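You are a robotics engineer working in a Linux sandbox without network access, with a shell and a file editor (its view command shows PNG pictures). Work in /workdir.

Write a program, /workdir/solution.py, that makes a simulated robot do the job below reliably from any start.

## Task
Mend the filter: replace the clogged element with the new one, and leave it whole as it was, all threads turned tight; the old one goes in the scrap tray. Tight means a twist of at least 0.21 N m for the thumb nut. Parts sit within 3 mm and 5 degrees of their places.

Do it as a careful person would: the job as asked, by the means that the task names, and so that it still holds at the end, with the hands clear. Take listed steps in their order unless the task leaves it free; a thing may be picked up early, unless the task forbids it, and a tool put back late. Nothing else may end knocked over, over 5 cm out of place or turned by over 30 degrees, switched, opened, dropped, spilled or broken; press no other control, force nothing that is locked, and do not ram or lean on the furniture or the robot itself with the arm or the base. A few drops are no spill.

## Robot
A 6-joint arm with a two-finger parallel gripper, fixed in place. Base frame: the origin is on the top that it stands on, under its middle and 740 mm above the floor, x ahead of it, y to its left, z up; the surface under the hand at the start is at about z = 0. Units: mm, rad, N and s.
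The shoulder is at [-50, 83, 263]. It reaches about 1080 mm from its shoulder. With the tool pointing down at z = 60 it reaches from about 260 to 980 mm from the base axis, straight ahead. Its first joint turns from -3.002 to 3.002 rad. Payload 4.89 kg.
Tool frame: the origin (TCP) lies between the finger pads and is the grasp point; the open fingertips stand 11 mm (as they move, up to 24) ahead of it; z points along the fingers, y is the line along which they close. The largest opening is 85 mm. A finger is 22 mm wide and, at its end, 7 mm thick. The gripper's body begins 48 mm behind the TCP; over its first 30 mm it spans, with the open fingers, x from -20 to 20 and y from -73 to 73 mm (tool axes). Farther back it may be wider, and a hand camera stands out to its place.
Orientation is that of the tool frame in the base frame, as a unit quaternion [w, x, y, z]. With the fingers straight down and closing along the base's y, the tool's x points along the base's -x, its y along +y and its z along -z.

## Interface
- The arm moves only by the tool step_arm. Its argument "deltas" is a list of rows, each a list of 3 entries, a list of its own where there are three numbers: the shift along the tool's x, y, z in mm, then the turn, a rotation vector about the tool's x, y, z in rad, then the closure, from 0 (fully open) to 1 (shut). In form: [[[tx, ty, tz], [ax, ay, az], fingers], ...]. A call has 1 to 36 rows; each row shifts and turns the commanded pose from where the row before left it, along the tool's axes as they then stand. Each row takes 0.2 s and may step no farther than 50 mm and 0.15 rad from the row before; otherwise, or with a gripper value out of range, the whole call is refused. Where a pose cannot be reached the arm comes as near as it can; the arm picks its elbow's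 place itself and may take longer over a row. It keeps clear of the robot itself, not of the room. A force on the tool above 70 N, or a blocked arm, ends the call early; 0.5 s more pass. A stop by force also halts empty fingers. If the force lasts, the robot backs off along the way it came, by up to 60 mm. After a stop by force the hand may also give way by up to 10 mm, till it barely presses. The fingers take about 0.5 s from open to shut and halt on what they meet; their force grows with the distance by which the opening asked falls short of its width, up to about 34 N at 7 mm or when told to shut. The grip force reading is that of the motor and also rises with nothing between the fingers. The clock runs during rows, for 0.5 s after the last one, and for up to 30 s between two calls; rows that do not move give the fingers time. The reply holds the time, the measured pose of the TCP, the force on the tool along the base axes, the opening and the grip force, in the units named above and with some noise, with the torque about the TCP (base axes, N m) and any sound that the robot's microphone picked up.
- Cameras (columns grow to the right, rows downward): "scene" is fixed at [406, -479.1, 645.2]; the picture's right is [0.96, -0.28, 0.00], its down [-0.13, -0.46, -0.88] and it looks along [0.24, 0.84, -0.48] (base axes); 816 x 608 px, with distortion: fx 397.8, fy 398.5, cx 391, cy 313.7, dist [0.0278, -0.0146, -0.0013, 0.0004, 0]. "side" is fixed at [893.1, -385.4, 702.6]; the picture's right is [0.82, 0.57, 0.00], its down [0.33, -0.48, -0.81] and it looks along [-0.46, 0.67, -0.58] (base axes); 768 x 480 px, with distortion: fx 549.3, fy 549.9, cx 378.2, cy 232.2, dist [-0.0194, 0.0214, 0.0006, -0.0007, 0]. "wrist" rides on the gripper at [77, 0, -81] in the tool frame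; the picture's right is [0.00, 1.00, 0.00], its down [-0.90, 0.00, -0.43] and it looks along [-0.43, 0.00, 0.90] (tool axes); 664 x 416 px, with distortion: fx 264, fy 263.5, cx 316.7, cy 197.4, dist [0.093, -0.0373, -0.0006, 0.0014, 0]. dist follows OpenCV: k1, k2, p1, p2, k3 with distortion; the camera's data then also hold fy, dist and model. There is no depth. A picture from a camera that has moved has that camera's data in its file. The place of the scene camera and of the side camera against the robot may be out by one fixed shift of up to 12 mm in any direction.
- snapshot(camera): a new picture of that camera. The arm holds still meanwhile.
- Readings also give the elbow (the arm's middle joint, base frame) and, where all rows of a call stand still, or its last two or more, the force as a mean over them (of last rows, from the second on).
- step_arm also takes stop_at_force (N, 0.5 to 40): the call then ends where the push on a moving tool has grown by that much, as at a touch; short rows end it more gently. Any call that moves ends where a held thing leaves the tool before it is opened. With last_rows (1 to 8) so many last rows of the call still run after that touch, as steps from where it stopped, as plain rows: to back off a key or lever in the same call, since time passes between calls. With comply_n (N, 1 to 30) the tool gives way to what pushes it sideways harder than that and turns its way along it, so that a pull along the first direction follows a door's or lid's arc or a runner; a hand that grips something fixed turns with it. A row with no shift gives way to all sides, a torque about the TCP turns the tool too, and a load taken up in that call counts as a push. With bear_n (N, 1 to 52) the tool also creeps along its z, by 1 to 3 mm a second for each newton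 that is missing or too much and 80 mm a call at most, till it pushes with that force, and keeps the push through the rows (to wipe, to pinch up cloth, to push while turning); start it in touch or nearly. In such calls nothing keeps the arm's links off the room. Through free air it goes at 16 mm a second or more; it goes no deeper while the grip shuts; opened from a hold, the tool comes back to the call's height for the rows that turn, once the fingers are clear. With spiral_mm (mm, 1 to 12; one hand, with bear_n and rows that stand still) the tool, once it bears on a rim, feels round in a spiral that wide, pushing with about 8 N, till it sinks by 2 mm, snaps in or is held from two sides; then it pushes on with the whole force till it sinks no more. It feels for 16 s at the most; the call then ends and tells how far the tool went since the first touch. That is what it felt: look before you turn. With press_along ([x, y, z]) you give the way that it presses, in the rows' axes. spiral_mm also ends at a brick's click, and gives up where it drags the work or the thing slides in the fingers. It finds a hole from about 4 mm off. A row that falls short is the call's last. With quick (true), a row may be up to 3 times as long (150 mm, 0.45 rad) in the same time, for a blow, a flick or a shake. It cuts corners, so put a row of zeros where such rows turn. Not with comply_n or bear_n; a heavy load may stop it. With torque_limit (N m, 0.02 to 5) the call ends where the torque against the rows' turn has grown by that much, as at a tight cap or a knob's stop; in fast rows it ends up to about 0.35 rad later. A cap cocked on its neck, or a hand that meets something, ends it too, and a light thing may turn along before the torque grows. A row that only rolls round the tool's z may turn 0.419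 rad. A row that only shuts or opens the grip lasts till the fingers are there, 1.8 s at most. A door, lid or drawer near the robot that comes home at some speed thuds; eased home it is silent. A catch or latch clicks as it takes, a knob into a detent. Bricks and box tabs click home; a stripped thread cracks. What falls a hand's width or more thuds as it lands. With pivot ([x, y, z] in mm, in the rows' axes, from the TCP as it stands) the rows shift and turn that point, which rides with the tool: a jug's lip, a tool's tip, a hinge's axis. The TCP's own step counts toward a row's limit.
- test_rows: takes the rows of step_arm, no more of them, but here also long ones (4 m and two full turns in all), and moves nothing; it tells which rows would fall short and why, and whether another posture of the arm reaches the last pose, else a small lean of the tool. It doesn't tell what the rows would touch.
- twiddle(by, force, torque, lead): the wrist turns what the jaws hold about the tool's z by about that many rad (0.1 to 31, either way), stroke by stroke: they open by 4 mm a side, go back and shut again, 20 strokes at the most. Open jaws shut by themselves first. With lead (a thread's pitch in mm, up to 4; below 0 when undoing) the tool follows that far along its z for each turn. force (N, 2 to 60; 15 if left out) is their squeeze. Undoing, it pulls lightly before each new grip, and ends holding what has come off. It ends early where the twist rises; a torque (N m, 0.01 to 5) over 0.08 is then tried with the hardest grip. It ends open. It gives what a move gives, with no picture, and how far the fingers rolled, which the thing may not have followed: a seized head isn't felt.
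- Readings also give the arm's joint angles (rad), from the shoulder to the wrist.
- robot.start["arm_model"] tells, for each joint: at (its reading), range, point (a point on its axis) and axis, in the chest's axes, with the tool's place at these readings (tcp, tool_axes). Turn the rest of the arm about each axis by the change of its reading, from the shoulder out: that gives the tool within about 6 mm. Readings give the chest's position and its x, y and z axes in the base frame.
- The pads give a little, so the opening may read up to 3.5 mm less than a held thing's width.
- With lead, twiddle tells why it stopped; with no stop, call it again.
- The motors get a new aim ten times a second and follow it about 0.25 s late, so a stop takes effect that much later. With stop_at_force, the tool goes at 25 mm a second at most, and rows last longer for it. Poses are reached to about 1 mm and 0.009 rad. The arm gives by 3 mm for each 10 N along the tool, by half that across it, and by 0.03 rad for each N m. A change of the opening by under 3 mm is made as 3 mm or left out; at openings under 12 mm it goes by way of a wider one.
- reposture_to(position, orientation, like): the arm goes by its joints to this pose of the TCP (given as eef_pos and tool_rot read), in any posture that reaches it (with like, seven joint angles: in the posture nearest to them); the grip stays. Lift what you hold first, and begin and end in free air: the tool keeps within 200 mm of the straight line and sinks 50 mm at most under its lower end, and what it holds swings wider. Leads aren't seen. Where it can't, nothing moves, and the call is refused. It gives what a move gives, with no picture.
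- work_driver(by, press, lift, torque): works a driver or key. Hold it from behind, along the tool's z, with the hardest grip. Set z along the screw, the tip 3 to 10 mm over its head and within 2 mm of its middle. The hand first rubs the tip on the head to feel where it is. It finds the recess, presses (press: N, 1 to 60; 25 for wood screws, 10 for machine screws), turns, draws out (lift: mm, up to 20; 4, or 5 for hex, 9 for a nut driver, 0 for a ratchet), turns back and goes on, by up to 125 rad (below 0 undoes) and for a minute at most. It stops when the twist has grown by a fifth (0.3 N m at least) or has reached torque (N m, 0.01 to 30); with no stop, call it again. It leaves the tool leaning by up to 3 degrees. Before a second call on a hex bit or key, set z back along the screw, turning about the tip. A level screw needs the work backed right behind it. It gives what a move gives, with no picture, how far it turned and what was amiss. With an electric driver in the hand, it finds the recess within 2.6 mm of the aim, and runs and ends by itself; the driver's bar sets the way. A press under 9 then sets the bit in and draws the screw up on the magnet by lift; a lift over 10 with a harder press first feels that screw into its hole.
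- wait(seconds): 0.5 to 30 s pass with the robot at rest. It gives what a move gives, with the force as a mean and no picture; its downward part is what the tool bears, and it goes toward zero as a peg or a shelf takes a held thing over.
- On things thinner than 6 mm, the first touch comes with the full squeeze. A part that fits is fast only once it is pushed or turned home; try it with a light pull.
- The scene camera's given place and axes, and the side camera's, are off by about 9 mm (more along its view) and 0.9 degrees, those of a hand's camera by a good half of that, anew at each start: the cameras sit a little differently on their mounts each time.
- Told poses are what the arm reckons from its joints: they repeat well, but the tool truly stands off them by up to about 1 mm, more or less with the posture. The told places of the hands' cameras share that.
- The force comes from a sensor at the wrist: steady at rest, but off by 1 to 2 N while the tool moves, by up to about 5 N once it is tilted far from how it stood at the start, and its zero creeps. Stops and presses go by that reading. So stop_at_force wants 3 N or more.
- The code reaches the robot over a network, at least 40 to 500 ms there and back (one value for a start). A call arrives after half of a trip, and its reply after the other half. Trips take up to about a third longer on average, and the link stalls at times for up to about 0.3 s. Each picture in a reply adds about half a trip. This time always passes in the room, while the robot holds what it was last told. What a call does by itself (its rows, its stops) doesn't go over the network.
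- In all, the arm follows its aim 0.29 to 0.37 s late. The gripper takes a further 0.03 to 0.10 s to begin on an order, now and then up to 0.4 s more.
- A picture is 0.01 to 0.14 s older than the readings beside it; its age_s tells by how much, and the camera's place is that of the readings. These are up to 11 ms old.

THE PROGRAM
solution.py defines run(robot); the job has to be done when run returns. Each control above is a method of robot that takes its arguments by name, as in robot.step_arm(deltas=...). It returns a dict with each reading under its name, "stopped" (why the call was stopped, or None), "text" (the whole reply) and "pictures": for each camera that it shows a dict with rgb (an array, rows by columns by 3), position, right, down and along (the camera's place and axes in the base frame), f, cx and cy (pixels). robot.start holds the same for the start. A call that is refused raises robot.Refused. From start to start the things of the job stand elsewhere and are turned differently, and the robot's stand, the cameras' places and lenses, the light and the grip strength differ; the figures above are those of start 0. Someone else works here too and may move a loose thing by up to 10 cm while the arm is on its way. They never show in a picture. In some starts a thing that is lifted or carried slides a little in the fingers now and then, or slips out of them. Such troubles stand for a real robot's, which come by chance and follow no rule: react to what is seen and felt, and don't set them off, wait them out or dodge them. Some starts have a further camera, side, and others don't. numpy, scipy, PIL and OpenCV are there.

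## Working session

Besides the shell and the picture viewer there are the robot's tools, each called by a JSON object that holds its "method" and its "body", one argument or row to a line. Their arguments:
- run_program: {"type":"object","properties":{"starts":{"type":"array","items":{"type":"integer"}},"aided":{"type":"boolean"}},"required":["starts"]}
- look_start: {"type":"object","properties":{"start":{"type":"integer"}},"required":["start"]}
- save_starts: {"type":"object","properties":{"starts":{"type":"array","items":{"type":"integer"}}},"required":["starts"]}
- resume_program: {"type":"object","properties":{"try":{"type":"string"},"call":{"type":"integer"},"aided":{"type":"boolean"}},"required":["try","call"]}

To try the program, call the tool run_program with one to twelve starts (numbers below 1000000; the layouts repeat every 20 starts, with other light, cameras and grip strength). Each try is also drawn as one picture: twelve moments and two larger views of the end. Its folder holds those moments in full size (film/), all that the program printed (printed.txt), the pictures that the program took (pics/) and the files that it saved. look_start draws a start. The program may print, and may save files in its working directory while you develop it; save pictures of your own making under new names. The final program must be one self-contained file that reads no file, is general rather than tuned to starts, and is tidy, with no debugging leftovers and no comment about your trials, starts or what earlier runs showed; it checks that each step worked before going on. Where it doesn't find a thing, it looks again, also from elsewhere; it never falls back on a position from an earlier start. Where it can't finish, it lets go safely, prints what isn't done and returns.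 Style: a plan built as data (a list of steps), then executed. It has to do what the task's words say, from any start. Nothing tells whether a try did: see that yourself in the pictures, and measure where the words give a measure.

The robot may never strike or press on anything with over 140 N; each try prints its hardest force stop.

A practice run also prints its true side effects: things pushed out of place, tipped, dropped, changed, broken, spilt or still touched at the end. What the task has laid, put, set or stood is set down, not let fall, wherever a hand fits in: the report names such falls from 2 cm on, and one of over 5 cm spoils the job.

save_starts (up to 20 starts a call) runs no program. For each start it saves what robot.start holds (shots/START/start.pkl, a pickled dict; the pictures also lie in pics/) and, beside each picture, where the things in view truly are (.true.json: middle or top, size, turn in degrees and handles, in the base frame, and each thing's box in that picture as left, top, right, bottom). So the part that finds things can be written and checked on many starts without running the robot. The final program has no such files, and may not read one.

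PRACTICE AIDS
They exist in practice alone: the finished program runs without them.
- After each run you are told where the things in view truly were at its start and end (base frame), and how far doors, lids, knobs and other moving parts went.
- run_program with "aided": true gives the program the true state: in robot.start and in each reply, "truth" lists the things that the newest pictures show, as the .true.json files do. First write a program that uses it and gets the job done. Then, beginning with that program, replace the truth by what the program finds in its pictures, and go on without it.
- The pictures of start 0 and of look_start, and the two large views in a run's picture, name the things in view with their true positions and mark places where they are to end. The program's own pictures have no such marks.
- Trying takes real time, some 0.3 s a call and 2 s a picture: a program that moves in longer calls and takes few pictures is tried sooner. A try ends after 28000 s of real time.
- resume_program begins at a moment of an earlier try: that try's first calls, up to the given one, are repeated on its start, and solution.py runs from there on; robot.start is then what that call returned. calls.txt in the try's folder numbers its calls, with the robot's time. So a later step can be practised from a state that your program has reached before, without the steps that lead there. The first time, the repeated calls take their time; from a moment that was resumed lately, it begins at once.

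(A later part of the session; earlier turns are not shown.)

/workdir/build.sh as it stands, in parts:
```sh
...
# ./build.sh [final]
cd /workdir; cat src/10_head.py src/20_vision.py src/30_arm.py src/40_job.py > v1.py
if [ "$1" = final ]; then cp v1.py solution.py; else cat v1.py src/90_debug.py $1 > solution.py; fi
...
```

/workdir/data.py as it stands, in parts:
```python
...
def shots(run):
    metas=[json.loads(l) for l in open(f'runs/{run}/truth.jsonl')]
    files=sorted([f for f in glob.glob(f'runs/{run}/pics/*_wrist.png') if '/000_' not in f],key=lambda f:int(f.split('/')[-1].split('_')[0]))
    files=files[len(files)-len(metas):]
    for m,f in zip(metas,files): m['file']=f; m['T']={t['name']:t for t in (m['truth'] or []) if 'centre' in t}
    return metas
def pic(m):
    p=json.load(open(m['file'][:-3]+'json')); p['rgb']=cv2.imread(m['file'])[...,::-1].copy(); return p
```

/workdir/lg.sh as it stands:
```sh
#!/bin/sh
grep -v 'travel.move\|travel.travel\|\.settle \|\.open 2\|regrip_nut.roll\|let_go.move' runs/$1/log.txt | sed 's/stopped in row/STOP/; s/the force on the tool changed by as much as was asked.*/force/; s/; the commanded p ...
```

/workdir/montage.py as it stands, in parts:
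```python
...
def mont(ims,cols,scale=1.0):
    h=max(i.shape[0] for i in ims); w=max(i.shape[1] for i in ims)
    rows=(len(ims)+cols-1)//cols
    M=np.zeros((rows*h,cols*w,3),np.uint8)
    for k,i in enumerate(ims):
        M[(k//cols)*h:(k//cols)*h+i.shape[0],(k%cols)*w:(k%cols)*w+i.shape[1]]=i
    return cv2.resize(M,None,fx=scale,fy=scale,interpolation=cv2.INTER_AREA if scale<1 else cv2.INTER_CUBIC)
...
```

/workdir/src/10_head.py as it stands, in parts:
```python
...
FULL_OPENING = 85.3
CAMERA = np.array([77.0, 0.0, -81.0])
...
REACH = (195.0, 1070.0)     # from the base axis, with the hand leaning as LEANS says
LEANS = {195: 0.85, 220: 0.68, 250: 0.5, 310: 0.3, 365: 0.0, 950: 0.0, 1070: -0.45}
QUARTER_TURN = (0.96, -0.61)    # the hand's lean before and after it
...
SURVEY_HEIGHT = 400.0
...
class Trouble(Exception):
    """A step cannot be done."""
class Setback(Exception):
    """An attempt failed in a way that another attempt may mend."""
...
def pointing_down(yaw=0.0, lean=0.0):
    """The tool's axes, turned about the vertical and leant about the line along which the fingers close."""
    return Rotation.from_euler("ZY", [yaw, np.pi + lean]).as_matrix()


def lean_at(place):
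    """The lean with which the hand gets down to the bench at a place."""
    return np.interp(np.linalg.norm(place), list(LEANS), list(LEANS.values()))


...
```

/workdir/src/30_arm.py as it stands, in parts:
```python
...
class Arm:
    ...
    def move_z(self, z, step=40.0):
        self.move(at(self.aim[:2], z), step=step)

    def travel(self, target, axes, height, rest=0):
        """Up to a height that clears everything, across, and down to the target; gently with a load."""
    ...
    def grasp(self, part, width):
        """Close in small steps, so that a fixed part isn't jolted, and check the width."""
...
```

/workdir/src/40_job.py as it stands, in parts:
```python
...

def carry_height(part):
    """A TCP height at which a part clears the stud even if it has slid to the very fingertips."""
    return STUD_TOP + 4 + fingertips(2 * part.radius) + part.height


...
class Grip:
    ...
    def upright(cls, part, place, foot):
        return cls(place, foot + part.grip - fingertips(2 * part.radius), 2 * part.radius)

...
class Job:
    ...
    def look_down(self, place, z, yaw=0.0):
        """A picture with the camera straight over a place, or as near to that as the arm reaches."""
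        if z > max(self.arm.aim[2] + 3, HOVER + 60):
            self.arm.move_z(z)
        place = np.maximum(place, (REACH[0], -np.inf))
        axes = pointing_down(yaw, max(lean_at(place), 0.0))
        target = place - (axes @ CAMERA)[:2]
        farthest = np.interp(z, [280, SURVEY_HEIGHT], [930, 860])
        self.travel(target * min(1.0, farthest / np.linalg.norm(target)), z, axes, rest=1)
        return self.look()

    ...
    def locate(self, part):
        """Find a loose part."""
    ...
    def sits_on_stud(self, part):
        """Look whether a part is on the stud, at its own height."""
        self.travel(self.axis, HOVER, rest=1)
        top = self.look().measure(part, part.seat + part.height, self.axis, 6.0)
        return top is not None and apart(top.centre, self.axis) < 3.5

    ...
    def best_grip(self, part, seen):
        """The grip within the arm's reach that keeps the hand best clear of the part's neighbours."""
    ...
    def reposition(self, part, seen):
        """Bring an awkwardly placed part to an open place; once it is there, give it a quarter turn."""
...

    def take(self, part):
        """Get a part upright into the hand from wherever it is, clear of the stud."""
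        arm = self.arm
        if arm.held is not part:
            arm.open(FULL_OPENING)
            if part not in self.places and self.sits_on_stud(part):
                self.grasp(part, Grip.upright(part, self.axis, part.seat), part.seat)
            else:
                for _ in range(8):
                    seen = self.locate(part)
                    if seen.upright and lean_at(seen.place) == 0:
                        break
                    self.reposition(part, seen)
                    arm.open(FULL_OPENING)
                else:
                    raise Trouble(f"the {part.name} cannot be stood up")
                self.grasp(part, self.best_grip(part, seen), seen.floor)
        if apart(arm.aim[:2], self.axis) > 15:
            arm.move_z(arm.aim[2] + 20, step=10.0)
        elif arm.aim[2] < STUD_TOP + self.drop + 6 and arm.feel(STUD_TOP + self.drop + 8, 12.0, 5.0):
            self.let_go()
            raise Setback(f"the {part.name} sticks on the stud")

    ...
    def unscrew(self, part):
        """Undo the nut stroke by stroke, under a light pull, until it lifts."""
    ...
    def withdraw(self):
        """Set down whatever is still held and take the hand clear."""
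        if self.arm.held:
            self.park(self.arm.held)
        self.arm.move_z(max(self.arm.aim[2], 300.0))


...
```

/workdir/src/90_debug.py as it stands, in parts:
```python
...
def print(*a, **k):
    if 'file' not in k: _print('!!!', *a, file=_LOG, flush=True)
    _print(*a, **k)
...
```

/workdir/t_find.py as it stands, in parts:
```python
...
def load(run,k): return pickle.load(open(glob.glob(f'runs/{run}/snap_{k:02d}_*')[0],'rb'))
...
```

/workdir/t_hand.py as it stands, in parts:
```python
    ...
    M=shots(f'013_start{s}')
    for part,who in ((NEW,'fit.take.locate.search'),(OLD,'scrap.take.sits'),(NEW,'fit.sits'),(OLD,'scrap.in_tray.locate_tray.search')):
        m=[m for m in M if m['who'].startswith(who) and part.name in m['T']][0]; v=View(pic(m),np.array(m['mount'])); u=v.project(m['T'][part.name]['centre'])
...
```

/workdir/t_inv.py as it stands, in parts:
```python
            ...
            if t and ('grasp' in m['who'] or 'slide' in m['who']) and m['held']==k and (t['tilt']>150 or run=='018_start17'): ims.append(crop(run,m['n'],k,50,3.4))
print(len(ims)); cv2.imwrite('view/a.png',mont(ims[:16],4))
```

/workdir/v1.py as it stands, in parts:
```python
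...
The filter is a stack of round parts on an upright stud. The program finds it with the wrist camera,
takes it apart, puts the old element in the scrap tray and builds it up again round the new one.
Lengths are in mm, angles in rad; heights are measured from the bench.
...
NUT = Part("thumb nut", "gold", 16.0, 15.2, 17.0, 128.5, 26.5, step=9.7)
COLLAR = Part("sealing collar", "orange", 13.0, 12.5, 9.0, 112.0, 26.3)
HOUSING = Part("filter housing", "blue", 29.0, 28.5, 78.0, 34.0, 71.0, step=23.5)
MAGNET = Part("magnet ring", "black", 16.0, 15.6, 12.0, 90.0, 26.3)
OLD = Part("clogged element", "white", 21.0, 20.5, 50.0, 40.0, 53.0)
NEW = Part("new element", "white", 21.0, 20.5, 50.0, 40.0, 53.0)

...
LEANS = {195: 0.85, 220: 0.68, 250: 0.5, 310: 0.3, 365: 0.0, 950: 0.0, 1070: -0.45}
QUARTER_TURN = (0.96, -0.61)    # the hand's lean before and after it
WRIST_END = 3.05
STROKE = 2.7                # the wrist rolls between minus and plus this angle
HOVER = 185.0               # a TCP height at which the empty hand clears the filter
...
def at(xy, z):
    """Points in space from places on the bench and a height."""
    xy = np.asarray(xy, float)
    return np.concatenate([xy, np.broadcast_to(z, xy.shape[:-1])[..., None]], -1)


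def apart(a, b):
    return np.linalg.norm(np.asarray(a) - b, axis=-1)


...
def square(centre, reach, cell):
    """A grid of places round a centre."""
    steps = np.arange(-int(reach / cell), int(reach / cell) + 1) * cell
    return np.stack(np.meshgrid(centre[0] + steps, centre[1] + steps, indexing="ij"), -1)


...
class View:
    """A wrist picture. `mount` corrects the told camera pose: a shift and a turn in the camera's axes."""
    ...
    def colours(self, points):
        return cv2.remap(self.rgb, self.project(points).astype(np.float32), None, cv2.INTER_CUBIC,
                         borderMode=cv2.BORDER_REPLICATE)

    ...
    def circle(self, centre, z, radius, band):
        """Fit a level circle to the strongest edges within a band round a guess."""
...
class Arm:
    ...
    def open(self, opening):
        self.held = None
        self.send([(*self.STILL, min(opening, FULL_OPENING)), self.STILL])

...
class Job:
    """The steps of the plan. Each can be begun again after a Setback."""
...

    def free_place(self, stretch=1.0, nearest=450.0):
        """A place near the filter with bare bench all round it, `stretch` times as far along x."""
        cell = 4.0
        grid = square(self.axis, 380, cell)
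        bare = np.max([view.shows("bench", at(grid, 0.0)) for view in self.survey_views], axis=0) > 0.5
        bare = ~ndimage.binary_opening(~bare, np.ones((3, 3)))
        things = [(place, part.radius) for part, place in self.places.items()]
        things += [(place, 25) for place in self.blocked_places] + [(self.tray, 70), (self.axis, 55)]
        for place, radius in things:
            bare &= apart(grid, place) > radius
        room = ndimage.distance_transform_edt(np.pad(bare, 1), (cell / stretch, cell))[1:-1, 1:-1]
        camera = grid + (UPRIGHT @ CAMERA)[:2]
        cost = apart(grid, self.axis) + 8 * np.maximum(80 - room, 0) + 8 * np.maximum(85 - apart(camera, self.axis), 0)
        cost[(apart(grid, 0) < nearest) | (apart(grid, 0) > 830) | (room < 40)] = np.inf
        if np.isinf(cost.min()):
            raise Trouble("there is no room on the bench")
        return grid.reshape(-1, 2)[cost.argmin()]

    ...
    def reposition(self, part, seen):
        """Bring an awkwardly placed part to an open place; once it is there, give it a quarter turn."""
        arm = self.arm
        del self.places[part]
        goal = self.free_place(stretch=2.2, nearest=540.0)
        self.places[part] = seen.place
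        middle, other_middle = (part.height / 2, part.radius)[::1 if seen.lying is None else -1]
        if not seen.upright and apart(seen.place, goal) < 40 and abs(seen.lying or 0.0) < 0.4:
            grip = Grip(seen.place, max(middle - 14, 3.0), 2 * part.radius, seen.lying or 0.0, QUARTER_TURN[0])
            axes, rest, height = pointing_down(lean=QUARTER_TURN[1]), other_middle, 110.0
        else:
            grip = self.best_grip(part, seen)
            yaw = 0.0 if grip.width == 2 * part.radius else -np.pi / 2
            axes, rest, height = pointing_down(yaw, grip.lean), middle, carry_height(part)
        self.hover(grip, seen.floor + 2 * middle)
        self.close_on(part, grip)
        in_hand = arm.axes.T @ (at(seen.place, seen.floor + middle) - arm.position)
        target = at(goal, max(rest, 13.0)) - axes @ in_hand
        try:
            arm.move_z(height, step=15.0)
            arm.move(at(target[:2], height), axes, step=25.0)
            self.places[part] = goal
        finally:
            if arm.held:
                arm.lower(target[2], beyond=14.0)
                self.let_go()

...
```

```bash
cd /workdir; awk "/===== fit \['thumb nut'\]/{f=1} f" runs/019_start109/log.txt | grep -v 'SNAP\|candidates' | cut -c1-420 | sed 's/; the commanded pose is now the measured one//; s/fit.take.//' | sed -n '38,75p'
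```

```text
!!! Setback: the arm was stopped on its way; trying again.
306 t 560.8 open 2  p [718.8, 315.7, 194.4] F [1.7, 1.68, -0.25] T [-0.17, 0.23, 0.16] w 85.1 j6 0.154 
307 t 561.9 locate.search.look_down.move 3  p [717.7, 315.4, 204.7] F [1.7, 1.1, -0.7] T [-0.12, 0.27, 0.11] w 85.1 j6 0.159 out of reach, approached as far as the arm can: row 1 (row 1: joint 3 at its end (1 is at the shoulder); short by 18.0 mm and 0.0 rad)
!!! Setback: the arm was stopped on its way; trying again.
308 t 563.3 open 2  p [717.6, 315.5, 204.6] F [1.77, 0.99, -0.55] T [-0.11, 0.3, 0.1] w 85.1 j6 0.159 
309 t 564.4 locate.search.look_down.move 2  p [716.2, 314.8, 214.0] F [1.9, 1.4, -0.6] T [-0.17, 0.29, 0.15] w 85.1 j6 0.159 out of reach, approached as far as the arm can: row 1 (row 1: joint 3 at its end (1 is at the shoulder); short by 29.0 mm and 0.0 rad)
!!! Setback: the arm was stopped on its way; trying again.
310 t 565.7 open 2  p [716.1, 314.8, 214.2] F [1.9, 1.5, -0.87] T [-0.16, 0.32, 0.14] w 85.1 j6 0.159 
311 t 566.8 locate.search.look_down.move 2  p [714.7, 314.2, 225.0] F [1.4, 1.4, 0.0] T [-0.15, 0.14, 0.15] w 85.1 j6 0.159 out of reach, approached as far as the arm can: row 1 (row 1: joint 3 at its end (1 is at the shoulder); short by 22.0 mm and 0.0 rad)
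!!! Setback: the arm was stopped on its way; trying again.
312 t 568.2 open 2  p [714.7, 314.3, 224.8] F [1.34, 1.3, 0.29] T [-0.14, 0.1, 0.15] w 85.1 j6 0.159 
313 t 569.3 locate.search.look_down.move 2  p [713.7, 313.7, 233.4] F [1.2, 0.6, -0.3] T [-0.06, 0.16, 0.06] w 85.1 j6 0.162 out of reach, approached as far as the arm can: row 1 (row 1: joint 3 at its end (1 is at the shoulder); short by 19.0 mm and 0.0 rad)
!!! Setback: the arm was stopped on its way; giving up.
!!! Stopped because it failed too often. Not done: fit (thumb nut), screw_down (thumb nut), tighten (thumb nut), inspect (thumb nut).
===== withdraw [] axis [500.05 239.7 ] mount [1.52 1.26 7.7 ] [ 0.25  0.4  -0.71]
314 t 570.6 withdraw.move 2  p [711.8, 313.1, 244.0] F [2.1, 1.2, -0.7] T [-0.13, 0.3, 0.11] w 85.1 j6 0.155 out of reach, approached as far as the arm can: row 1 (row 1: joint 3 at its end (1 is at the shoulder); short by 23.0 mm and 0.0 rad)
!!! Setback: the arm was stopped on its way; trying again.
315 t 571.7 withdraw.move 2  p [710.3, 312.0, 252.6] F [1.7, 1.3, -1.0] T [-0.16, 0.32, 0.15] w 85.1 j6 0.155 out of reach, approached as far as the arm can: row 1 (row 1: joint 3 at its end (1 is at the shoulder); short by 19.0 mm and 0.0 rad)
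!!! Setback: the arm was stopped on its way; trying again.
316 t 572.9 withdraw.move 2  p [707.8, 311.8, 264.2] F [1.3, 1.4, -0.7] T [-0.16, 0.23, 0.13] w 85.1 j6 0.159 out of reach, approached as far as the arm can: row 1 (row 1: joint 3 at its end (1 is at the shoulder); short by 13.0 mm and 0.0 rad)
!!! Setback: the arm was stopped on its way; trying again.
317 t 574.1 withdraw.move 1  p [706.2, 310.7, 275.4] F [1.2, 1.2, 0.4] T [-0.15, 0.14, 0.12] w 85.1 j6 0.159 out of reach, approached as far as the arm can: row 1 (row 1: joint 3 at its end (1 is at the shoulder); short by 25.0 mm and 0.0 rad)
!!! Setback: the arm was stopped on its way; trying again.
318 t 575.2 withdraw.move 1  p [705.0, 310.0, 281.0] F [1.1, 2.1, -0.7] T [-0.23, 0.21, 0.19] w 85.1 j6 0.159 out of reach, approached as far as the arm can: row 1 (row 1: joint 3 at its end (1 is at the shoulder); short by 19.0 mm and 0.0 rad)
!!! Setback: the arm was stopped on its way; trying again.
319 t 576.4 withdraw.move 1  p [703.4, 309.3, 289.6] F [2.1, 1.7, -1.4] T [-0.18, 0.38, 0.17] w 85.1 j6 0.161 out of reach, approached as far as the arm can: row 1 (row 1: joint 3 at its end (1 is at the shoulder); short by 10.0 mm and 0.0 rad)
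!!! Setback: the arm was stopped on its way; giving up.
!!! The hand could not be taken clear because it failed too often.
```

```bash
cd /workdir; awk "/===== fit \['thumb nut'\]/{f=1} f" runs/019_start109/log.txt | grep -v 'SNAP\|candidates' | cut -c1-380 | sed 's/; the commanded pose is now the measured one//; s/fit.take.//; s/F \[.*\] w/w/' | sed -n '1,38p'; python3 - <<'E'
import pickle
d=pickle.load(open('/workdir/shots/9/start.pkl','rb')); print(d['arm_model']); print(d['chest position'])
E
```

```text
===== fit ['thumb nut'] axis [500.05 239.7 ] mount [1.52 1.26 7.7 ] [ 0.25  0.4  -0.71]
280 t 508.8 open 2  p [500.4, 239.8, 184.4] w 84.8 j6 0.227 
281 t 510.3 locate.search.look_down.move 3  p [500.0, 239.7, 280.1] w 84.8 j6 0.227 
282 t 512.2 locate.search.look_down.travel.travel.move 5  p [441.4, 120.1, 280.0] w 84.8 j6 -0.038 
284 t 514.9 locate.examine.look_down.travel.travel.move 5  p [515.7, 120.5, 184.6] w 84.8 j6 -0.03 
       measure ['thumb nut', 17.0, array([438.59, 120.13])] -> [438.86 120.58] r 15.02 sup 1.00
       shows_end [17.0] -> True
       upside_down ['thumb nut', array([438.86, 120.58]), 17.0] -> False
       examine ['thumb nut', array([438.59, 120.13]), 0.0] -> (array([438.86, 120.58]), 0.0, True, None)
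!!! FORCED TURN thumb nut
       free_place [] -> [696.05 315.7 ]
       best_grip ['thumb nut'] -> Grip(place=array([438.86, 120.58]), low=np.float64(2.4166666666666643), width=32.0, yaw=np.float64(0.0), lean=np.float64(0.0))
286 t 516.8 reposition.hover.travel.travel.move 2  p [439.6, 120.5, 184.7] w 53.5 j6 -0.037 
287 t 518.2 reposition.hover.travel.travel.move 2  p [439.8, 120.1, 115.5] w 53.5 j6 -0.038 
288 t 519.4 reposition.hover.settle 1  p [438.4, 120.4, 114.1] w 53.5 j6 -0.037 
289 t 523.9 reposition.close_on.feel 18 {'stop_at_force': 5.0} p [438.1, 120.7, 26.3] w 53.5 j6 -0.037 
290 t 526.7 reposition.close_on.grasp 7  p [438.0, 120.7, 26.3] w 31.4 j6 -0.037 
291 t 529.8 reposition.move 11  p [438.3, 120.5, 178.1] w 31.4 j6 -0.037 
292 t 533.3 reposition.move 13  p [694.5, 316.0, 177.0] w 31.4 j6 0.271 
293 t 540.1 reposition.lower.feel 29 {'stop_at_force': 5.0} p [694.6, 316.0, 35.9] w 31.4 j6 0.271 
294 t 543.0 reposition.lower.feel 18 {'stop_at_force': 4.0} p [694.6, 316.1, 26.6] w 31.4 j6 0.271 stopped in row 11: the force on the tool changed by as much as was asked; the commanded pose now lies on the row's line, as far along as the tool got
295 t 544.5 reposition.let_go.open 2  p [694.6, 316.1, 26.5] w 45.5 j6 0.271 
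296 t 545.9 reposition.let_go.move 2  p [694.3, 315.9, 56.5] w 45.5 j6 0.271 
297 t 547.4 open 2  p [694.4, 315.9, 56.6] w 85.1 j6 0.271 
298 t 549.6 locate.search.look_down.move 6  p [694.0, 315.6, 279.2] w 85.1 j6 0.271 
299 t 551.0 locate.search.look_down.travel.travel.move 2  p [697.6, 315.8, 280.2] w 85.1 j6 0.269 
301 t 553.7 locate.examine.look_down.travel.travel.move 5  p [771.0, 316.2, 184.4] w 85.1 j6 0.244 
       measure ['thumb nut', 17.0, array([694.88, 316.03])] -> [695.43 316.68] r 15.04 sup 1.00
       shows_end [17.0] -> True
       upside_down ['thumb nut', array([695.43, 316.68]), 17.0] -> False
       examine ['thumb nut', array([694.88, 316.03]), 0.0] -> (array([695.43, 316.68]), 0.0, True, None)
!!! FORCED TURN thumb nut
       free_place [] -> [696.05 315.7 ]
303 t 556.5 reposition.hover.travel.travel.move 7  p [720.7, 316.4, 184.1] w 54.5 j6 0.155 out of reach, approached as far as the arm can: row 6 (row 6: joint 3 at its end (1 is at the shoulder); short by 3.0 mm and 0.07 rad)
!!! Setback: the arm was stopped on its way; trying again.
304 t 558.3 open 2  p [720.4, 316.3, 183.9] w 85.1 j6 0.154 
305 t 559.4 locate.search.look_down.move 3  p [718.8, 315.7, 194.5] w 85.1 j6 0.154 out of reach, approached as far as the arm can: row 1 (row 1: joint 3 at its end (1 is at the shoulder); short by 22.0 mm and 0.0 rad)
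!!! Setback: the arm was stopped on its way; trying again.
{'at': [-0.63757, -0.11711, 0.0, 1.88845, 1.77256, 1.57272, -0.63844], 'range': [[-2.96706, 2.96706], [-1.65806, 1.95477], [0.0, 0.0], [0.03491, 2.86234], [-1.15192, 4.76475], [-2.96706, 2.96706], [-3.05433, 3.05433]], 'point': [[60.0, 0.0, 0.0], [142.2, 110.9, 0.0], [142.2, 110.9, 0.0], [24.3, 35.2, 422.1], [332.9, -193.5, 344.1], [408.5, -91.4, 344.1], [488.9, -151.2, 244.2]], 'axis': [[0.0, 0.0, 1.0], [0.5953, 0.8035, 0.0], [0.0, 0.0, 0.0], [0.5953, 0.8035, 0.0], [-0.5953, -0.8035, 0.0], [-0.8035, 0.5953, -0.0012], [-0.0002, -0.0023, -1.0]], 'slides': [False, False, False, False, False, False, False], 'tcp': [488.8, -151.5, 102.1], 'tool_axes': [[-1.0, -0.0009, 0.0002], [-0.0009, 1.0, -0.0023], [-0.0002, -0.0023, -1.0]]}
[0.1, -0.0, 263.0]
```

```bash
cd /workdir; python3 - <<'E'
def sub(f,a,b):
    s=open(f).read(); assert s.count(a)==1,(f,a,s.count(a)); open(f,'w').write(s.replace(a,b))
H,V,A,J='src/10_head.py','src/20_vision.py','src/30_arm.py','src/40_job.py'
sub(J,'''    def free_place(self, stretch=1.0, nearest=450.0):
        """A place near the filter with bare bench all round it, `stretch` times as far along x."""''','''    def free_place(self, stretch=1.0, reach=(450.0, 830.0)):
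        """A place near the filter with bare bench all round it, `stretch` times as far along x."""''')
sub(J,'''(apart(grid, 0) < nearest) | (apart(grid, 0) > 830)''','''(apart(grid, 0) < reach[0]) | (apart(grid, 0) > reach[1])''')
sub(J,'''stretch=2.2, nearest=540.0)''','''stretch=2.2, reach=TURNING_REACH)''')
sub(H,'''QUARTER_TURN = (0.96, -0.61)    # the hand's lean before and after it
''','''QUARTER_TURN = (0.96, -0.61)    # the hand's lean before and after it
TURNING_REACH = (540.0, 710.0)  # where the arm reaches both of these leans
''')
E
./build.sh >/dev/null; cat > t_free.py <<'E'
import sys,glob,os,cv2
from v1 import *
import v1
from data import *
from montage import mont
np.set_printoptions(precision=0,suppress=True)
class R: start=dict(eef_pos=[0,0,0],tool_rot=[0,0,1,0])
ims=[]
for run in sys.argv[1:]:
    run=os.path.basename(run); ms=shots(run); j=Job(R); j.mount=np.array(ms[-1]['mount'])
    j.survey_views=[View(pic(m),j.mount) for m in ms[:6]]
    T={}
    for m in ms[:6]: T.update(m['T'])
    j.axis=np.array(T['filter housing']['centre'][:2]); j.tray=np.array(T['scrap tray']['centre'][:2]); j.places[NEW]=np.array(T['new element']['centre'][:2])
    for p in (NUT,COLLAR,HOUSING,MAGNET): j.places[p]=j.free_place()
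    grid=square((560,150),400,2.0); im=np.mean([v.colours(at(grid,0.)) for v in j.survey_views[:1]],0).clip(0,255).astype(np.uint8)[...,::-1].copy()
    px=lambda p:(int((p[1]-grid[0,0,1])/2),int((p[0]-grid[0,0,0])/2))
    for p,q in j.places.items(): cv2.circle(im,px(q),int(p.radius/2),(0,255,255),1)
    try:
        g=j.free_place(2.2,TURNING_REACH); cv2.ellipse(im,px(g),(25,55),0,0,360,(0,255,0),1)
    except Trouble: g=None
    print(run,j.axis,g); cv2.putText(im,run,(5,18),0,0.55,(0,255,255),1); ims.append(im)
cv2.imwrite('view/a.png',mont(ims,4,0.9))
E
python3 t_free.py runs/018_* runs/019_*
```

```text
018_start0 [500. 190.] [656. -66.]
018_start1 [500. 140.] [ 520. -152.]
018_start13 [550. 190.] [550. -38.]
018_start17 [550. 190.] [550. -38.]
018_start18 [450.  90.] [626. 114.]
018_start19 [550.  90.] [ 550. -138.]
018_start4 [400. 190.] [540.  -6.]
018_start6 [400.  90.] [ 552. -198.]
019_start102 [500. 140.] [ 620. -116.]
019_start103 [500. 140.] [ 524. -144.]
019_start105 [550. 140.] [550. -88.]
019_start107 [550. 240.] [550.  12.]
019_start108 [550.  90.] [ 550. -138.]
019_start109 [500. 240.] [588. -52.]
019_start110 [550. 190.] [614. -42.]
019_start111 [500.  90.] [ 640. -130.]
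```

View /workdir/view/a.png

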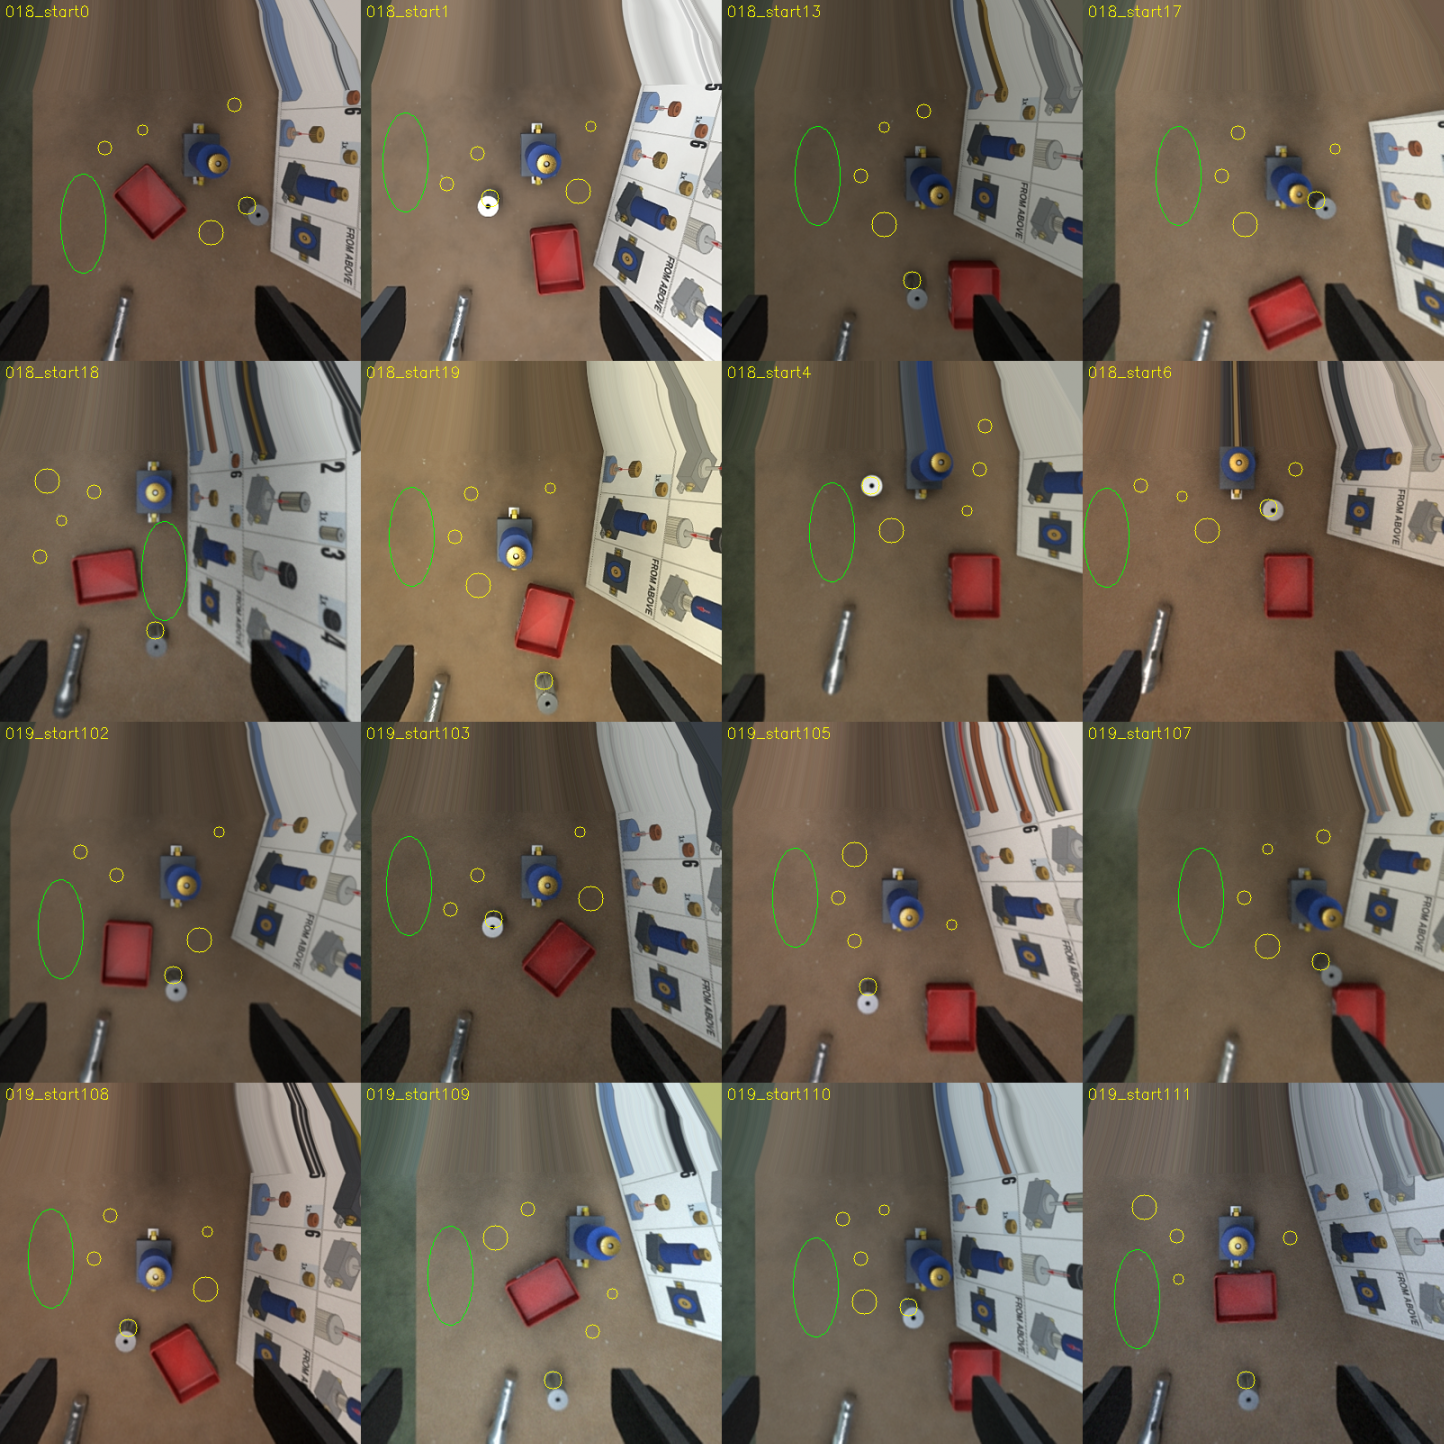

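```bash
cd /workdir; python3 - <<'E'
def sub(f,a,b):
    s=open(f).read(); assert s.count(a)==1,(f,a,s.count(a)); open(f,'w').write(s.replace(a,b))
H,V,A,J='src/10_head.py','src/20_vision.py','src/30_arm.py','src/40_job.py'
sub(H,'1070: -0.45}','1070: -0.58}')
sub(J,'''def carry_height(part):''','''def drawn_in(place, z):
    """A place, drawn towards the base as far as the upright hand needs to reach it at height z."""
    return place * min(1.0, np.interp(z, [280, SURVEY_HEIGHT], [930, 860]) / np.linalg.norm(place))


def carry_height(part):''')
sub(J,'''            self.arm.move_z(z)
        place = np.maximum(place, (REACH[0], -np.inf))
        axes = pointing_down(yaw, max(lean_at(place), 0.0))
        target = place - (axes @ CAMERA)[:2]
        farthest = np.interp(z, [280, SURVEY_HEIGHT], [930, 860])
        self.travel(target * min(1.0, farthest / np.linalg.norm(target)), z, axes, rest=1)
''','''            self.travel(drawn_in(self.arm.aim[:2], z), z, self.arm.axes)
        place = np.maximum(place, (REACH[0], -np.inf))
        axes = pointing_down(yaw, max(lean_at(place), 0.0))
        self.travel(drawn_in(place - (axes @ CAMERA)[:2], z), z, axes, rest=1)
''')
s=open(J).read()
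a=s.index('    def take(self, part):'); b=s.index('        if apart(arm.aim[:2], self.axis) > 15:')
s=s[:a]+'''    def pick_up(self, part):
        """Find a loose part, stand it the right way up if need be, and grip it."""
        for _ in range(8):
            seen = self.locate(part)
            if seen.upright and lean_at(seen.place) == 0:
                return self.grasp(part, self.best_grip(part, seen), seen.floor)
            self.reposition(part, seen)
            self.arm.open(FULL_OPENING)
        raise Trouble(f"the {part.name} cannot be stood up")

    def take(self, part):
        """Get a part upright into the hand from wherever it is, clear of the stud."""
        arm = self.arm
        if arm.held is not part:
            arm.open(FULL_OPENING)
            if part in self.places or not self.sits_on_stud(part):
                self.pick_up(part)
            elif part is NUT:
                self.unscrew(part)
            else:
                self.grasp(part, Grip.upright(part, self.axis, part.seat), part.seat)
        if arm.held is not part:
            raise Setback(f"the {part.name} slipped out of the fingers")
'''+s[b:]
open(J,'w').write(s)
sub(J,'''        self.arm.move_z(max(self.arm.aim[2], 300.0))
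''','''        self.travel(drawn_in(self.arm.aim[:2], 300.0), 300.0, self.arm.axes)
''')
E
./build.sh
```

```text
1079 v1.py
```

{"method": "run_program", "body": {
  "starts": [105,120,121,122,123,124,126,127,128,129,132,138],
  "aided": true
}}

```text
start 105: the program ran to its end; ended at 660 s after 357 calls; force stops 0; side effects: none; picture: runs/020_start105/film.png
truly, at the start (base frame, mm): new element middle [749.0, 74.0, 25.0], turned 84.0 degrees; filter housing middle [550.0, 140.0, 73.0], turned 0.0 degrees; sealing collar middle [550.0, 140.0, 116.0], turned 0.0 degrees; thumb nut middle [550.0, 140.0, 129.0], turned 0.0 degrees; scrap tray top [800.0, 250.0, 4.0], turned 180.0 degrees
truly, at the end (base frame, mm): new element middle [550.0, 140.0, 65.0], turned 84.0 degrees; filter housing middle [550.0, 140.0, 73.0], turned 0.0 degrees; sealing collar middle [550.0, 140.0, 116.0], turned -34.0 degrees; thumb nut middle [550.0, 140.0, 129.0], turned -168.0 degrees; clogged element middle [800.0, 251.0, 29.0], turned 0.0 degrees; scrap tray top [800.0, 250.0, 4.0], turned 180.0 degrees; scrap tray middle [800.0, 250.0, 15.0], turned 0.0 degrees; leaflet middle [485.0, 408.0, 133.0], turned 16.0 degrees; torch middle [930.0, -35.0, 22.0], turned -13.0 degrees
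The nut took a twist of 0.32 N m.
The filter is whole again with the new element, and the old one is in the scrap tray.

start 120: the program ran to its end; ended at 591 s after 361 calls; force stops 0; side effects: none; picture: runs/020_start120/film.png
truly, at the start (base frame, mm): new element middle [617.0, 298.0, 25.0], turned -61.0 degrees; filter housing middle [500.0, 190.0, 73.0], turned 0.0 degrees; sealing collar middle [500.0, 190.0, 116.0], turned 0.0 degrees; thumb nut middle [500.0, 190.0, 129.0], turned 0.0 degrees; scrap tray top [600.0, 83.0, 4.0], turned 42.0 degrees; leaflet middle [509.0, 454.0, 133.0], turned -3.0 degrees
truly, at the end (base frame, mm): new element middle [500.0, 190.0, 65.0], turned -145.0 degrees; filter housing middle [500.0, 190.0, 73.0], turned 0.0 degrees; sealing collar middle [500.0, 190.0, 116.0], turned 12.0 degrees; thumb nut middle [500.0, 190.0, 129.0], turned -174.0 degrees; clogged element middle [600.0, 84.0, 29.0], turned 0.0 degrees; scrap tray top [600.0, 83.0, 4.0], turned 42.0 degrees; scrap tray middle [600.0, 83.0, 15.0], turned -138.0 degrees; torch middle [880.0, 15.0, 22.0], turned -13.0 degrees; leaflet middle [509.0, 454.0, 133.0], turned -3.0 degrees
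The nut took a twist of 0.31 N m.
The filter is whole again with the new element, and the old one is in the scrap tray.

start 121: the program ran to its end; ended at 669 s after 385 calls; force stops 0; side effects: none; picture: runs/020_start121/film.png
truly, at the start (base frame, mm): new element middle [600.0, 37.0, 25.0], turned -11.0 degrees; filter housing middle [500.0, 140.0, 73.0], turned 0.0 degrees; sealing collar middle [500.0, 140.0, 116.0], turned 0.0 degrees; thumb nut middle [500.0, 140.0, 129.0], turned 0.0 degrees; scrap tray top [724.0, 180.0, 4.0], turned 7.0 degrees; leaflet middle [569.0, 410.0, 133.0], turned -15.0 degrees
truly, at the end (base frame, mm): new element middle [500.0, 140.0, 65.0], turned -14.0 degrees; filter housing middle [499.0, 139.0, 73.0], turned 0.0 degrees; sealing collar middle [500.0, 140.0, 116.0], turned 0.0 degrees; thumb nut middle [500.0, 140.0, 129.0], turned -168.0 degrees; clogged element middle [724.0, 180.0, 29.0], turned 0.0 degrees; scrap tray top [724.0, 180.0, 4.0], turned 7.0 degrees; scrap tray middle [724.0, 180.0, 15.0], turned -173.0 degrees; leaflet middle [569.0, 410.0, 133.0], turned -15.0 degrees; torch middle [880.0, -35.0, 22.0], turned -13.0 degrees
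Setback: the fingers missed the new element; trying again.
The nut took a twist of 0.31 N m.
The filter is whole again with the new element, and the old one is in the scrap tray.

start 122: the program ran to its end; ended at 763 s after 374 calls; force stops 0; side effects: none; picture: runs/020_start122/film.png
truly, at the start (base frame, mm): new element middle [723.0, 134.0, 25.0], turned -2.0 degrees; filter housing middle [500.0, 140.0, 73.0], turned 0.0 degrees; sealing collar middle [500.0, 140.0, 116.0], turned 0.0 degrees; thumb nut middle [500.0, 140.0, 129.0], turned 0.0 degrees; scrap tray top [663.0, 33.0, 4.0], turned 176.0 degrees
truly, at the end (base frame, mm): new element middle [500.0, 140.0, 65.0], turned -6.0 degrees; filter housing middle [500.0, 140.0, 73.0], turned 0.0 degrees; sealing collar middle [501.0, 140.0, 116.0], turned 0.0 degrees; thumb nut middle [500.0, 140.0, 129.0], turned -168.0 degrees; clogged element middle [664.0, 34.0, 29.0], turned 0.0 degrees; scrap tray top [663.0, 33.0, 4.0], turned 176.0 degrees; scrap tray middle [663.0, 33.0, 15.0], turned -4.0 degrees; torch middle [880.0, -35.0, 22.0], turned -13.0 degrees
Setback: the fingers missed the new element; trying again.
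The nut took a twist of 0.33 N m.
The filter is whole again with the new element, and the old one is in the scrap tray.

start 123: the program ran to its end; ended at 714 s after 371 calls; force stops 0; side effects: none; picture: runs/020_start123/film.png
truly, at the start (base frame, mm): new element middle [598.0, 45.0, 25.0], turned -87.0 degrees; filter housing middle [500.0, 140.0, 73.0], turned 0.0 degrees; sealing collar middle [500.0, 140.0, 116.0], turned 0.0 degrees; thumb nut middle [500.0, 140.0, 129.0], turned 0.0 degrees; scrap tray top [674.0, 183.0, 4.0], turned -40.0 degrees; leaflet middle [556.0, 428.0, 133.0], turned 6.0 degrees
truly, at the end (base frame, mm): new element middle [500.0, 140.0, 65.0], turned -86.0 degrees; filter housing middle [500.0, 140.0, 73.0], turned 0.0 degrees; sealing collar middle [500.0, 140.0, 116.0], turned 0.0 degrees; thumb nut middle [500.0, 140.0, 129.0], turned 129.0 degrees; clogged element middle [674.0, 183.0, 29.0], turned 0.0 degrees; scrap tray top [674.0, 183.0, 4.0], turned -40.0 degrees; scrap tray middle [674.0, 183.0, 15.0], turned 140.0 degrees; leaflet middle [556.0, 428.0, 133.0], turned 6.0 degrees; torch middle [880.0, -35.0, 22.0], turned -13.0 degrees
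Setback: the fingers missed the thumb nut; trying again.
The nut took a twist of 0.32 N m.
The filter is whole again with the new element, and the old one is in the scrap tray.

start 124: the program ran to its end; ended at 672 s after 367 calls; force stops 0; side effects: none; picture: runs/020_start124/film.png
truly, at the start (base frame, mm): new element middle [437.0, 81.0, 25.0], turned 100.0 degrees; filter housing middle [400.0, 190.0, 73.0], turned 0.0 degrees; sealing collar middle [400.0, 190.0, 116.0], turned 0.0 degrees; thumb nut middle [400.0, 190.0, 129.0], turned 0.0 degrees; scrap tray top [650.0, 300.0, 4.0], turned 180.0 degrees
truly, at the end (base frame, mm): new element middle [400.0, 190.0, 65.0], turned 100.0 degrees; filter housing middle [400.0, 190.0, 73.0], turned 0.0 degrees; sealing collar middle [400.0, 190.0, 116.0], turned 0.0 degrees; thumb nut middle [400.0, 190.0, 129.0], turned 125.0 degrees; clogged element middle [650.0, 299.0, 29.0], turned 0.0 degrees; scrap tray top [650.0, 300.0, 4.0], turned -180.0 degrees; scrap tray middle [650.0, 300.0, 15.0], turned 0.0 degrees; leaflet middle [383.0, 502.0, 133.0], turned -2.0 degrees; torch middle [780.0, 15.0, 22.0], turned -13.0 degrees
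The nut took a twist of 0.34 N m.
The filter is whole again with the new element, and the old one is in the scrap tray.

start 126: the program ran to its end; ended at 586 s after 369 calls; force stops 0; side effects: none; picture: runs/020_start126/film.png
truly, at the start (base frame, mm): new element middle [486.0, 162.0, 25.0], turned -88.0 degrees; filter housing middle [400.0, 90.0, 73.0], turned 0.0 degrees; sealing collar middle [400.0, 90.0, 116.0], turned 0.0 degrees; thumb nut middle [400.0, 90.0, 129.0], turned 0.0 degrees; scrap tray top [650.0, 200.0, 4.0], turned 180.0 degrees; leaflet middle [344.0, 408.0, 133.0], turned -7.0 degrees; scrap tray middle [650.0, 200.0, 15.0], turned 0.0 degrees
truly, at the end (base frame, mm): new element middle [400.0, 90.0, 65.0], turned -88.0 degrees; filter housing middle [400.0, 90.0, 73.0], turned 0.0 degrees; sealing collar middle [400.0, 90.0, 116.0], turned 0.0 degrees; thumb nut middle [400.0, 90.0, 129.0], turned 90.0 degrees; clogged element middle [649.0, 200.0, 29.0], turned 0.0 degrees; scrap tray top [650.0, 200.0, 4.0], turned 180.0 degrees; scrap tray middle [650.0, 200.0, 15.0], turned 0.0 degrees; leaflet middle [344.0, 408.0, 133.0], turned -7.0 degrees; torch middle [780.0, -85.0, 22.0], turned -13.0 degrees
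The nut took a twist of 0.31 N m.
The filter is whole again with the new element, and the old one is in the scrap tray.

start 127: the program ran to its end; ended at 644 s after 362 calls; force stops 0; side effects: none; picture: runs/020_start127/film.png
truly, at the start (base frame, mm): new element middle [693.0, 279.0, 25.0], turned 68.0 degrees; filter housing middle [550.0, 240.0, 73.0], turned 0.0 degrees; sealing collar middle [550.0, 240.0, 116.0], turned 0.0 degrees; thumb nut middle [550.0, 240.0, 129.0], turned 0.0 degrees; scrap tray top [800.0, 350.0, 4.0], turned 180.0 degrees
truly, at the end (base frame, mm): new element middle [550.0, 240.0, 65.0], turned 69.0 degrees; filter housing middle [549.0, 240.0, 73.0], turned 0.0 degrees; sealing collar middle [550.0, 240.0, 116.0], turned 0.0 degrees; thumb nut middle [550.0, 240.0, 129.0], turned -180.0 degrees; clogged element middle [799.0, 350.0, 29.0], turned 0.0 degrees; scrap tray top [800.0, 350.0, 4.0], turned -180.0 degrees; scrap tray middle [800.0, 350.0, 15.0], turned 0.0 degrees; torch middle [930.0, 65.0, 22.0], turned -13.0 degrees; leaflet middle [424.0, 460.0, 133.0], turned -11.0 degrees
The nut took a twist of 0.31 N m.
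The filter is whole again with the new element, and the old one is in the scrap tray.

start 128: the program ran to its end; ended at 703 s after 378 calls; force stops 0; side effects: none; picture: runs/020_start128/film.png
truly, at the start (base frame, mm): new element middle [705.0, 34.0, 25.0], turned -52.0 degrees; filter housing middle [550.0, 90.0, 73.0], turned 0.0 degrees; sealing collar middle [550.0, 90.0, 116.0], turned 0.0 degrees; thumb nut middle [550.0, 90.0, 129.0], turned 0.0 degrees; scrap tray top [770.0, 156.0, 4.0], turned 30.0 degrees
truly, at the end (base frame, mm): new element middle [550.0, 90.0, 65.0], turned -52.0 degrees; filter housing middle [550.0, 91.0, 73.0], turned -3.0 degrees; sealing collar middle [550.0, 90.0, 116.0], turned -5.0 degrees; thumb nut middle [550.0, 90.0, 129.0], turned 145.0 degrees; clogged element middle [769.0, 158.0, 29.0], turned 0.0 degrees; scrap tray top [770.0, 156.0, 4.0], turned 30.0 degrees; scrap tray middle [770.0, 156.0, 15.0], turned -150.0 degrees; leaflet middle [577.0, 384.0, 133.0], turned -4.0 degrees; torch middle [930.0, -85.0, 22.0], turned -13.0 degrees
Setback: the sealing collar slipped out of the fingers; trying again.
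The nut took a twist of 0.34 N m.
The filter is whole again with the new element, and the old one is in the scrap tray.

start 129: the program ran to its end; ended at 650 s after 374 calls; force stops 0; side effects: none; picture: runs/020_start129/film.png
truly, at the start (base frame, mm): new element middle [821.0, 176.0, 25.0], turned -21.0 degrees; filter housing middle [500.0, 240.0, 73.0], turned 0.0 degrees; sealing collar middle [500.0, 240.0, 116.0], turned 0.0 degrees; thumb nut middle [500.0, 240.0, 129.0], turned 0.0 degrees; scrap tray top [616.0, 149.0, 4.0], turned 119.0 degrees; scrap tray middle [616.0, 149.0, 15.0], turned -61.0 degrees
truly, at the end (base frame, mm): new element middle [500.0, 240.0, 65.0], turned -23.0 degrees; filter housing middle [500.0, 240.0, 73.0], turned 0.0 degrees; sealing collar middle [500.0, 240.0, 116.0], turned 0.0 degrees; thumb nut middle [500.0, 240.0, 129.0], turned 127.0 degrees; clogged element middle [616.0, 149.0, 29.0], turned 0.0 degrees; scrap tray top [616.0, 149.0, 4.0], turned 119.0 degrees; scrap tray middle [616.0, 149.0, 15.0], turned -61.0 degrees; leaflet middle [461.0, 440.0, 133.0], turned 16.0 degrees; torch middle [880.0, 65.0, 22.0], turned -13.0 degrees
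Setback: the new element is no longer where it was; trying again.
The nut took a twist of 0.29 N m.
The filter is whole again with the new element, and the old one is in the scrap tray.

start 132: the program ran to its end; ended at 313 s after 188 calls; force stops 9, the hardest at 89 N; side effects: none; picture: runs/020_start132/film.png
truly, at the start (base frame, mm): new element middle [484.0, 415.0, 25.0], turned 149.0 degrees; filter housing middle [500.0, 240.0, 73.0], turned 0.0 degrees; sealing collar middle [500.0, 240.0, 116.0], turned 0.0 degrees; thumb nut middle [500.0, 240.0, 129.0], turned 0.0 degrees; scrap tray top [750.0, 350.0, 4.0], turned 180.0 degrees; leaflet middle [508.0, 568.0, 133.0], turned 1.0 degrees
truly, at the end (base frame, mm): new element middle [484.0, 415.0, 25.0], turned 149.0 degrees; magnet ring middle [608.0, 160.0, 6.0], turned 0.0 degrees; filter housing middle [581.0, 348.0, 39.0], turned 0.0 degrees; sealing collar middle [393.0, 321.0, 5.0], turned 0.0 degrees; thumb nut middle [500.0, 109.0, 9.0], turned -161.0 degrees; clogged element middle [501.0, 240.0, 65.0], turned 0.0 degrees; scrap tray top [750.0, 350.0, 4.0], turned 180.0 degrees; leaflet middle [508.0, 568.0, 133.0], turned 1.0 degrees; scrap tray middle [750.0, 350.0, 15.0], turned 0.0 degrees
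Setback: the sealing collar slipped out of the fingers; trying again.
Setback: the magnet ring slipped out of the fingers; trying again.
Setback: the clogged element slipped out of the fingers; trying again.
Setback: the arm was stopped on its way; trying again.
Setback: the arm was stopped on its way; trying again.
Setback: the arm was stopped on its way; trying again.
Setback: the arm was stopped on its way; trying again.
Setback: the arm was stopped on its way; giving up.
Stopped because it failed too often. Not done: scrap (clogged element), fit (new element), fit (magnet ring), fit (filter housing), fit (sealing collar), fit (thumb nut), screw_down (thumb nut), tighten (thumb nut), inspect (thumb nut).
Setback: the arm was stopped on its way; trying again.
Setback: the arm was stopped on its way; trying again.
Setback: the arm was stopped on its way; trying again.
Setback: the arm was stopped on its way; trying again.

start 138: the program ran to its end; ended at 738 s after 365 calls; force stops 0; side effects: none; picture: runs/020_start138/film.png
truly, at the start (base frame, mm): new element middle [759.0, 94.0, 25.0], turned 143.0 degrees; filter housing middle [450.0, 90.0, 73.0], turned 0.0 degrees; sealing collar middle [450.0, 90.0, 116.0], turned 0.0 degrees; thumb nut middle [450.0, 90.0, 129.0], turned 0.0 degrees; scrap tray top [630.0, -13.0, 4.0], turned -82.0 degrees; leaflet middle [512.0, 261.0, 133.0], turned 0.0 degrees; scrap tray middle [630.0, -13.0, 15.0], turned 98.0 degrees
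truly, at the end (base frame, mm): new element middle [451.0, 90.0, 65.0], turned 143.0 degrees; filter housing middle [451.0, 89.0, 73.0], turned 0.0 degrees; sealing collar middle [450.0, 90.0, 116.0], turned 0.0 degrees; thumb nut middle [450.0, 90.0, 129.0], turned 149.0 degrees; clogged element middle [629.0, -13.0, 29.0], turned 0.0 degrees; scrap tray top [630.0, -13.0, 4.0], turned -82.0 degrees; scrap tray middle [630.0, -13.0, 15.0], turned 98.0 degrees; torch middle [830.0, -85.0, 22.0], turned -13.0 degrees; leaflet middle [512.0, 261.0, 133.0], turned 0.0 degrees
The nut took a twist of 0.29 N m.
The filter is whole again with the new element, and the old one is in the scrap tray.
```

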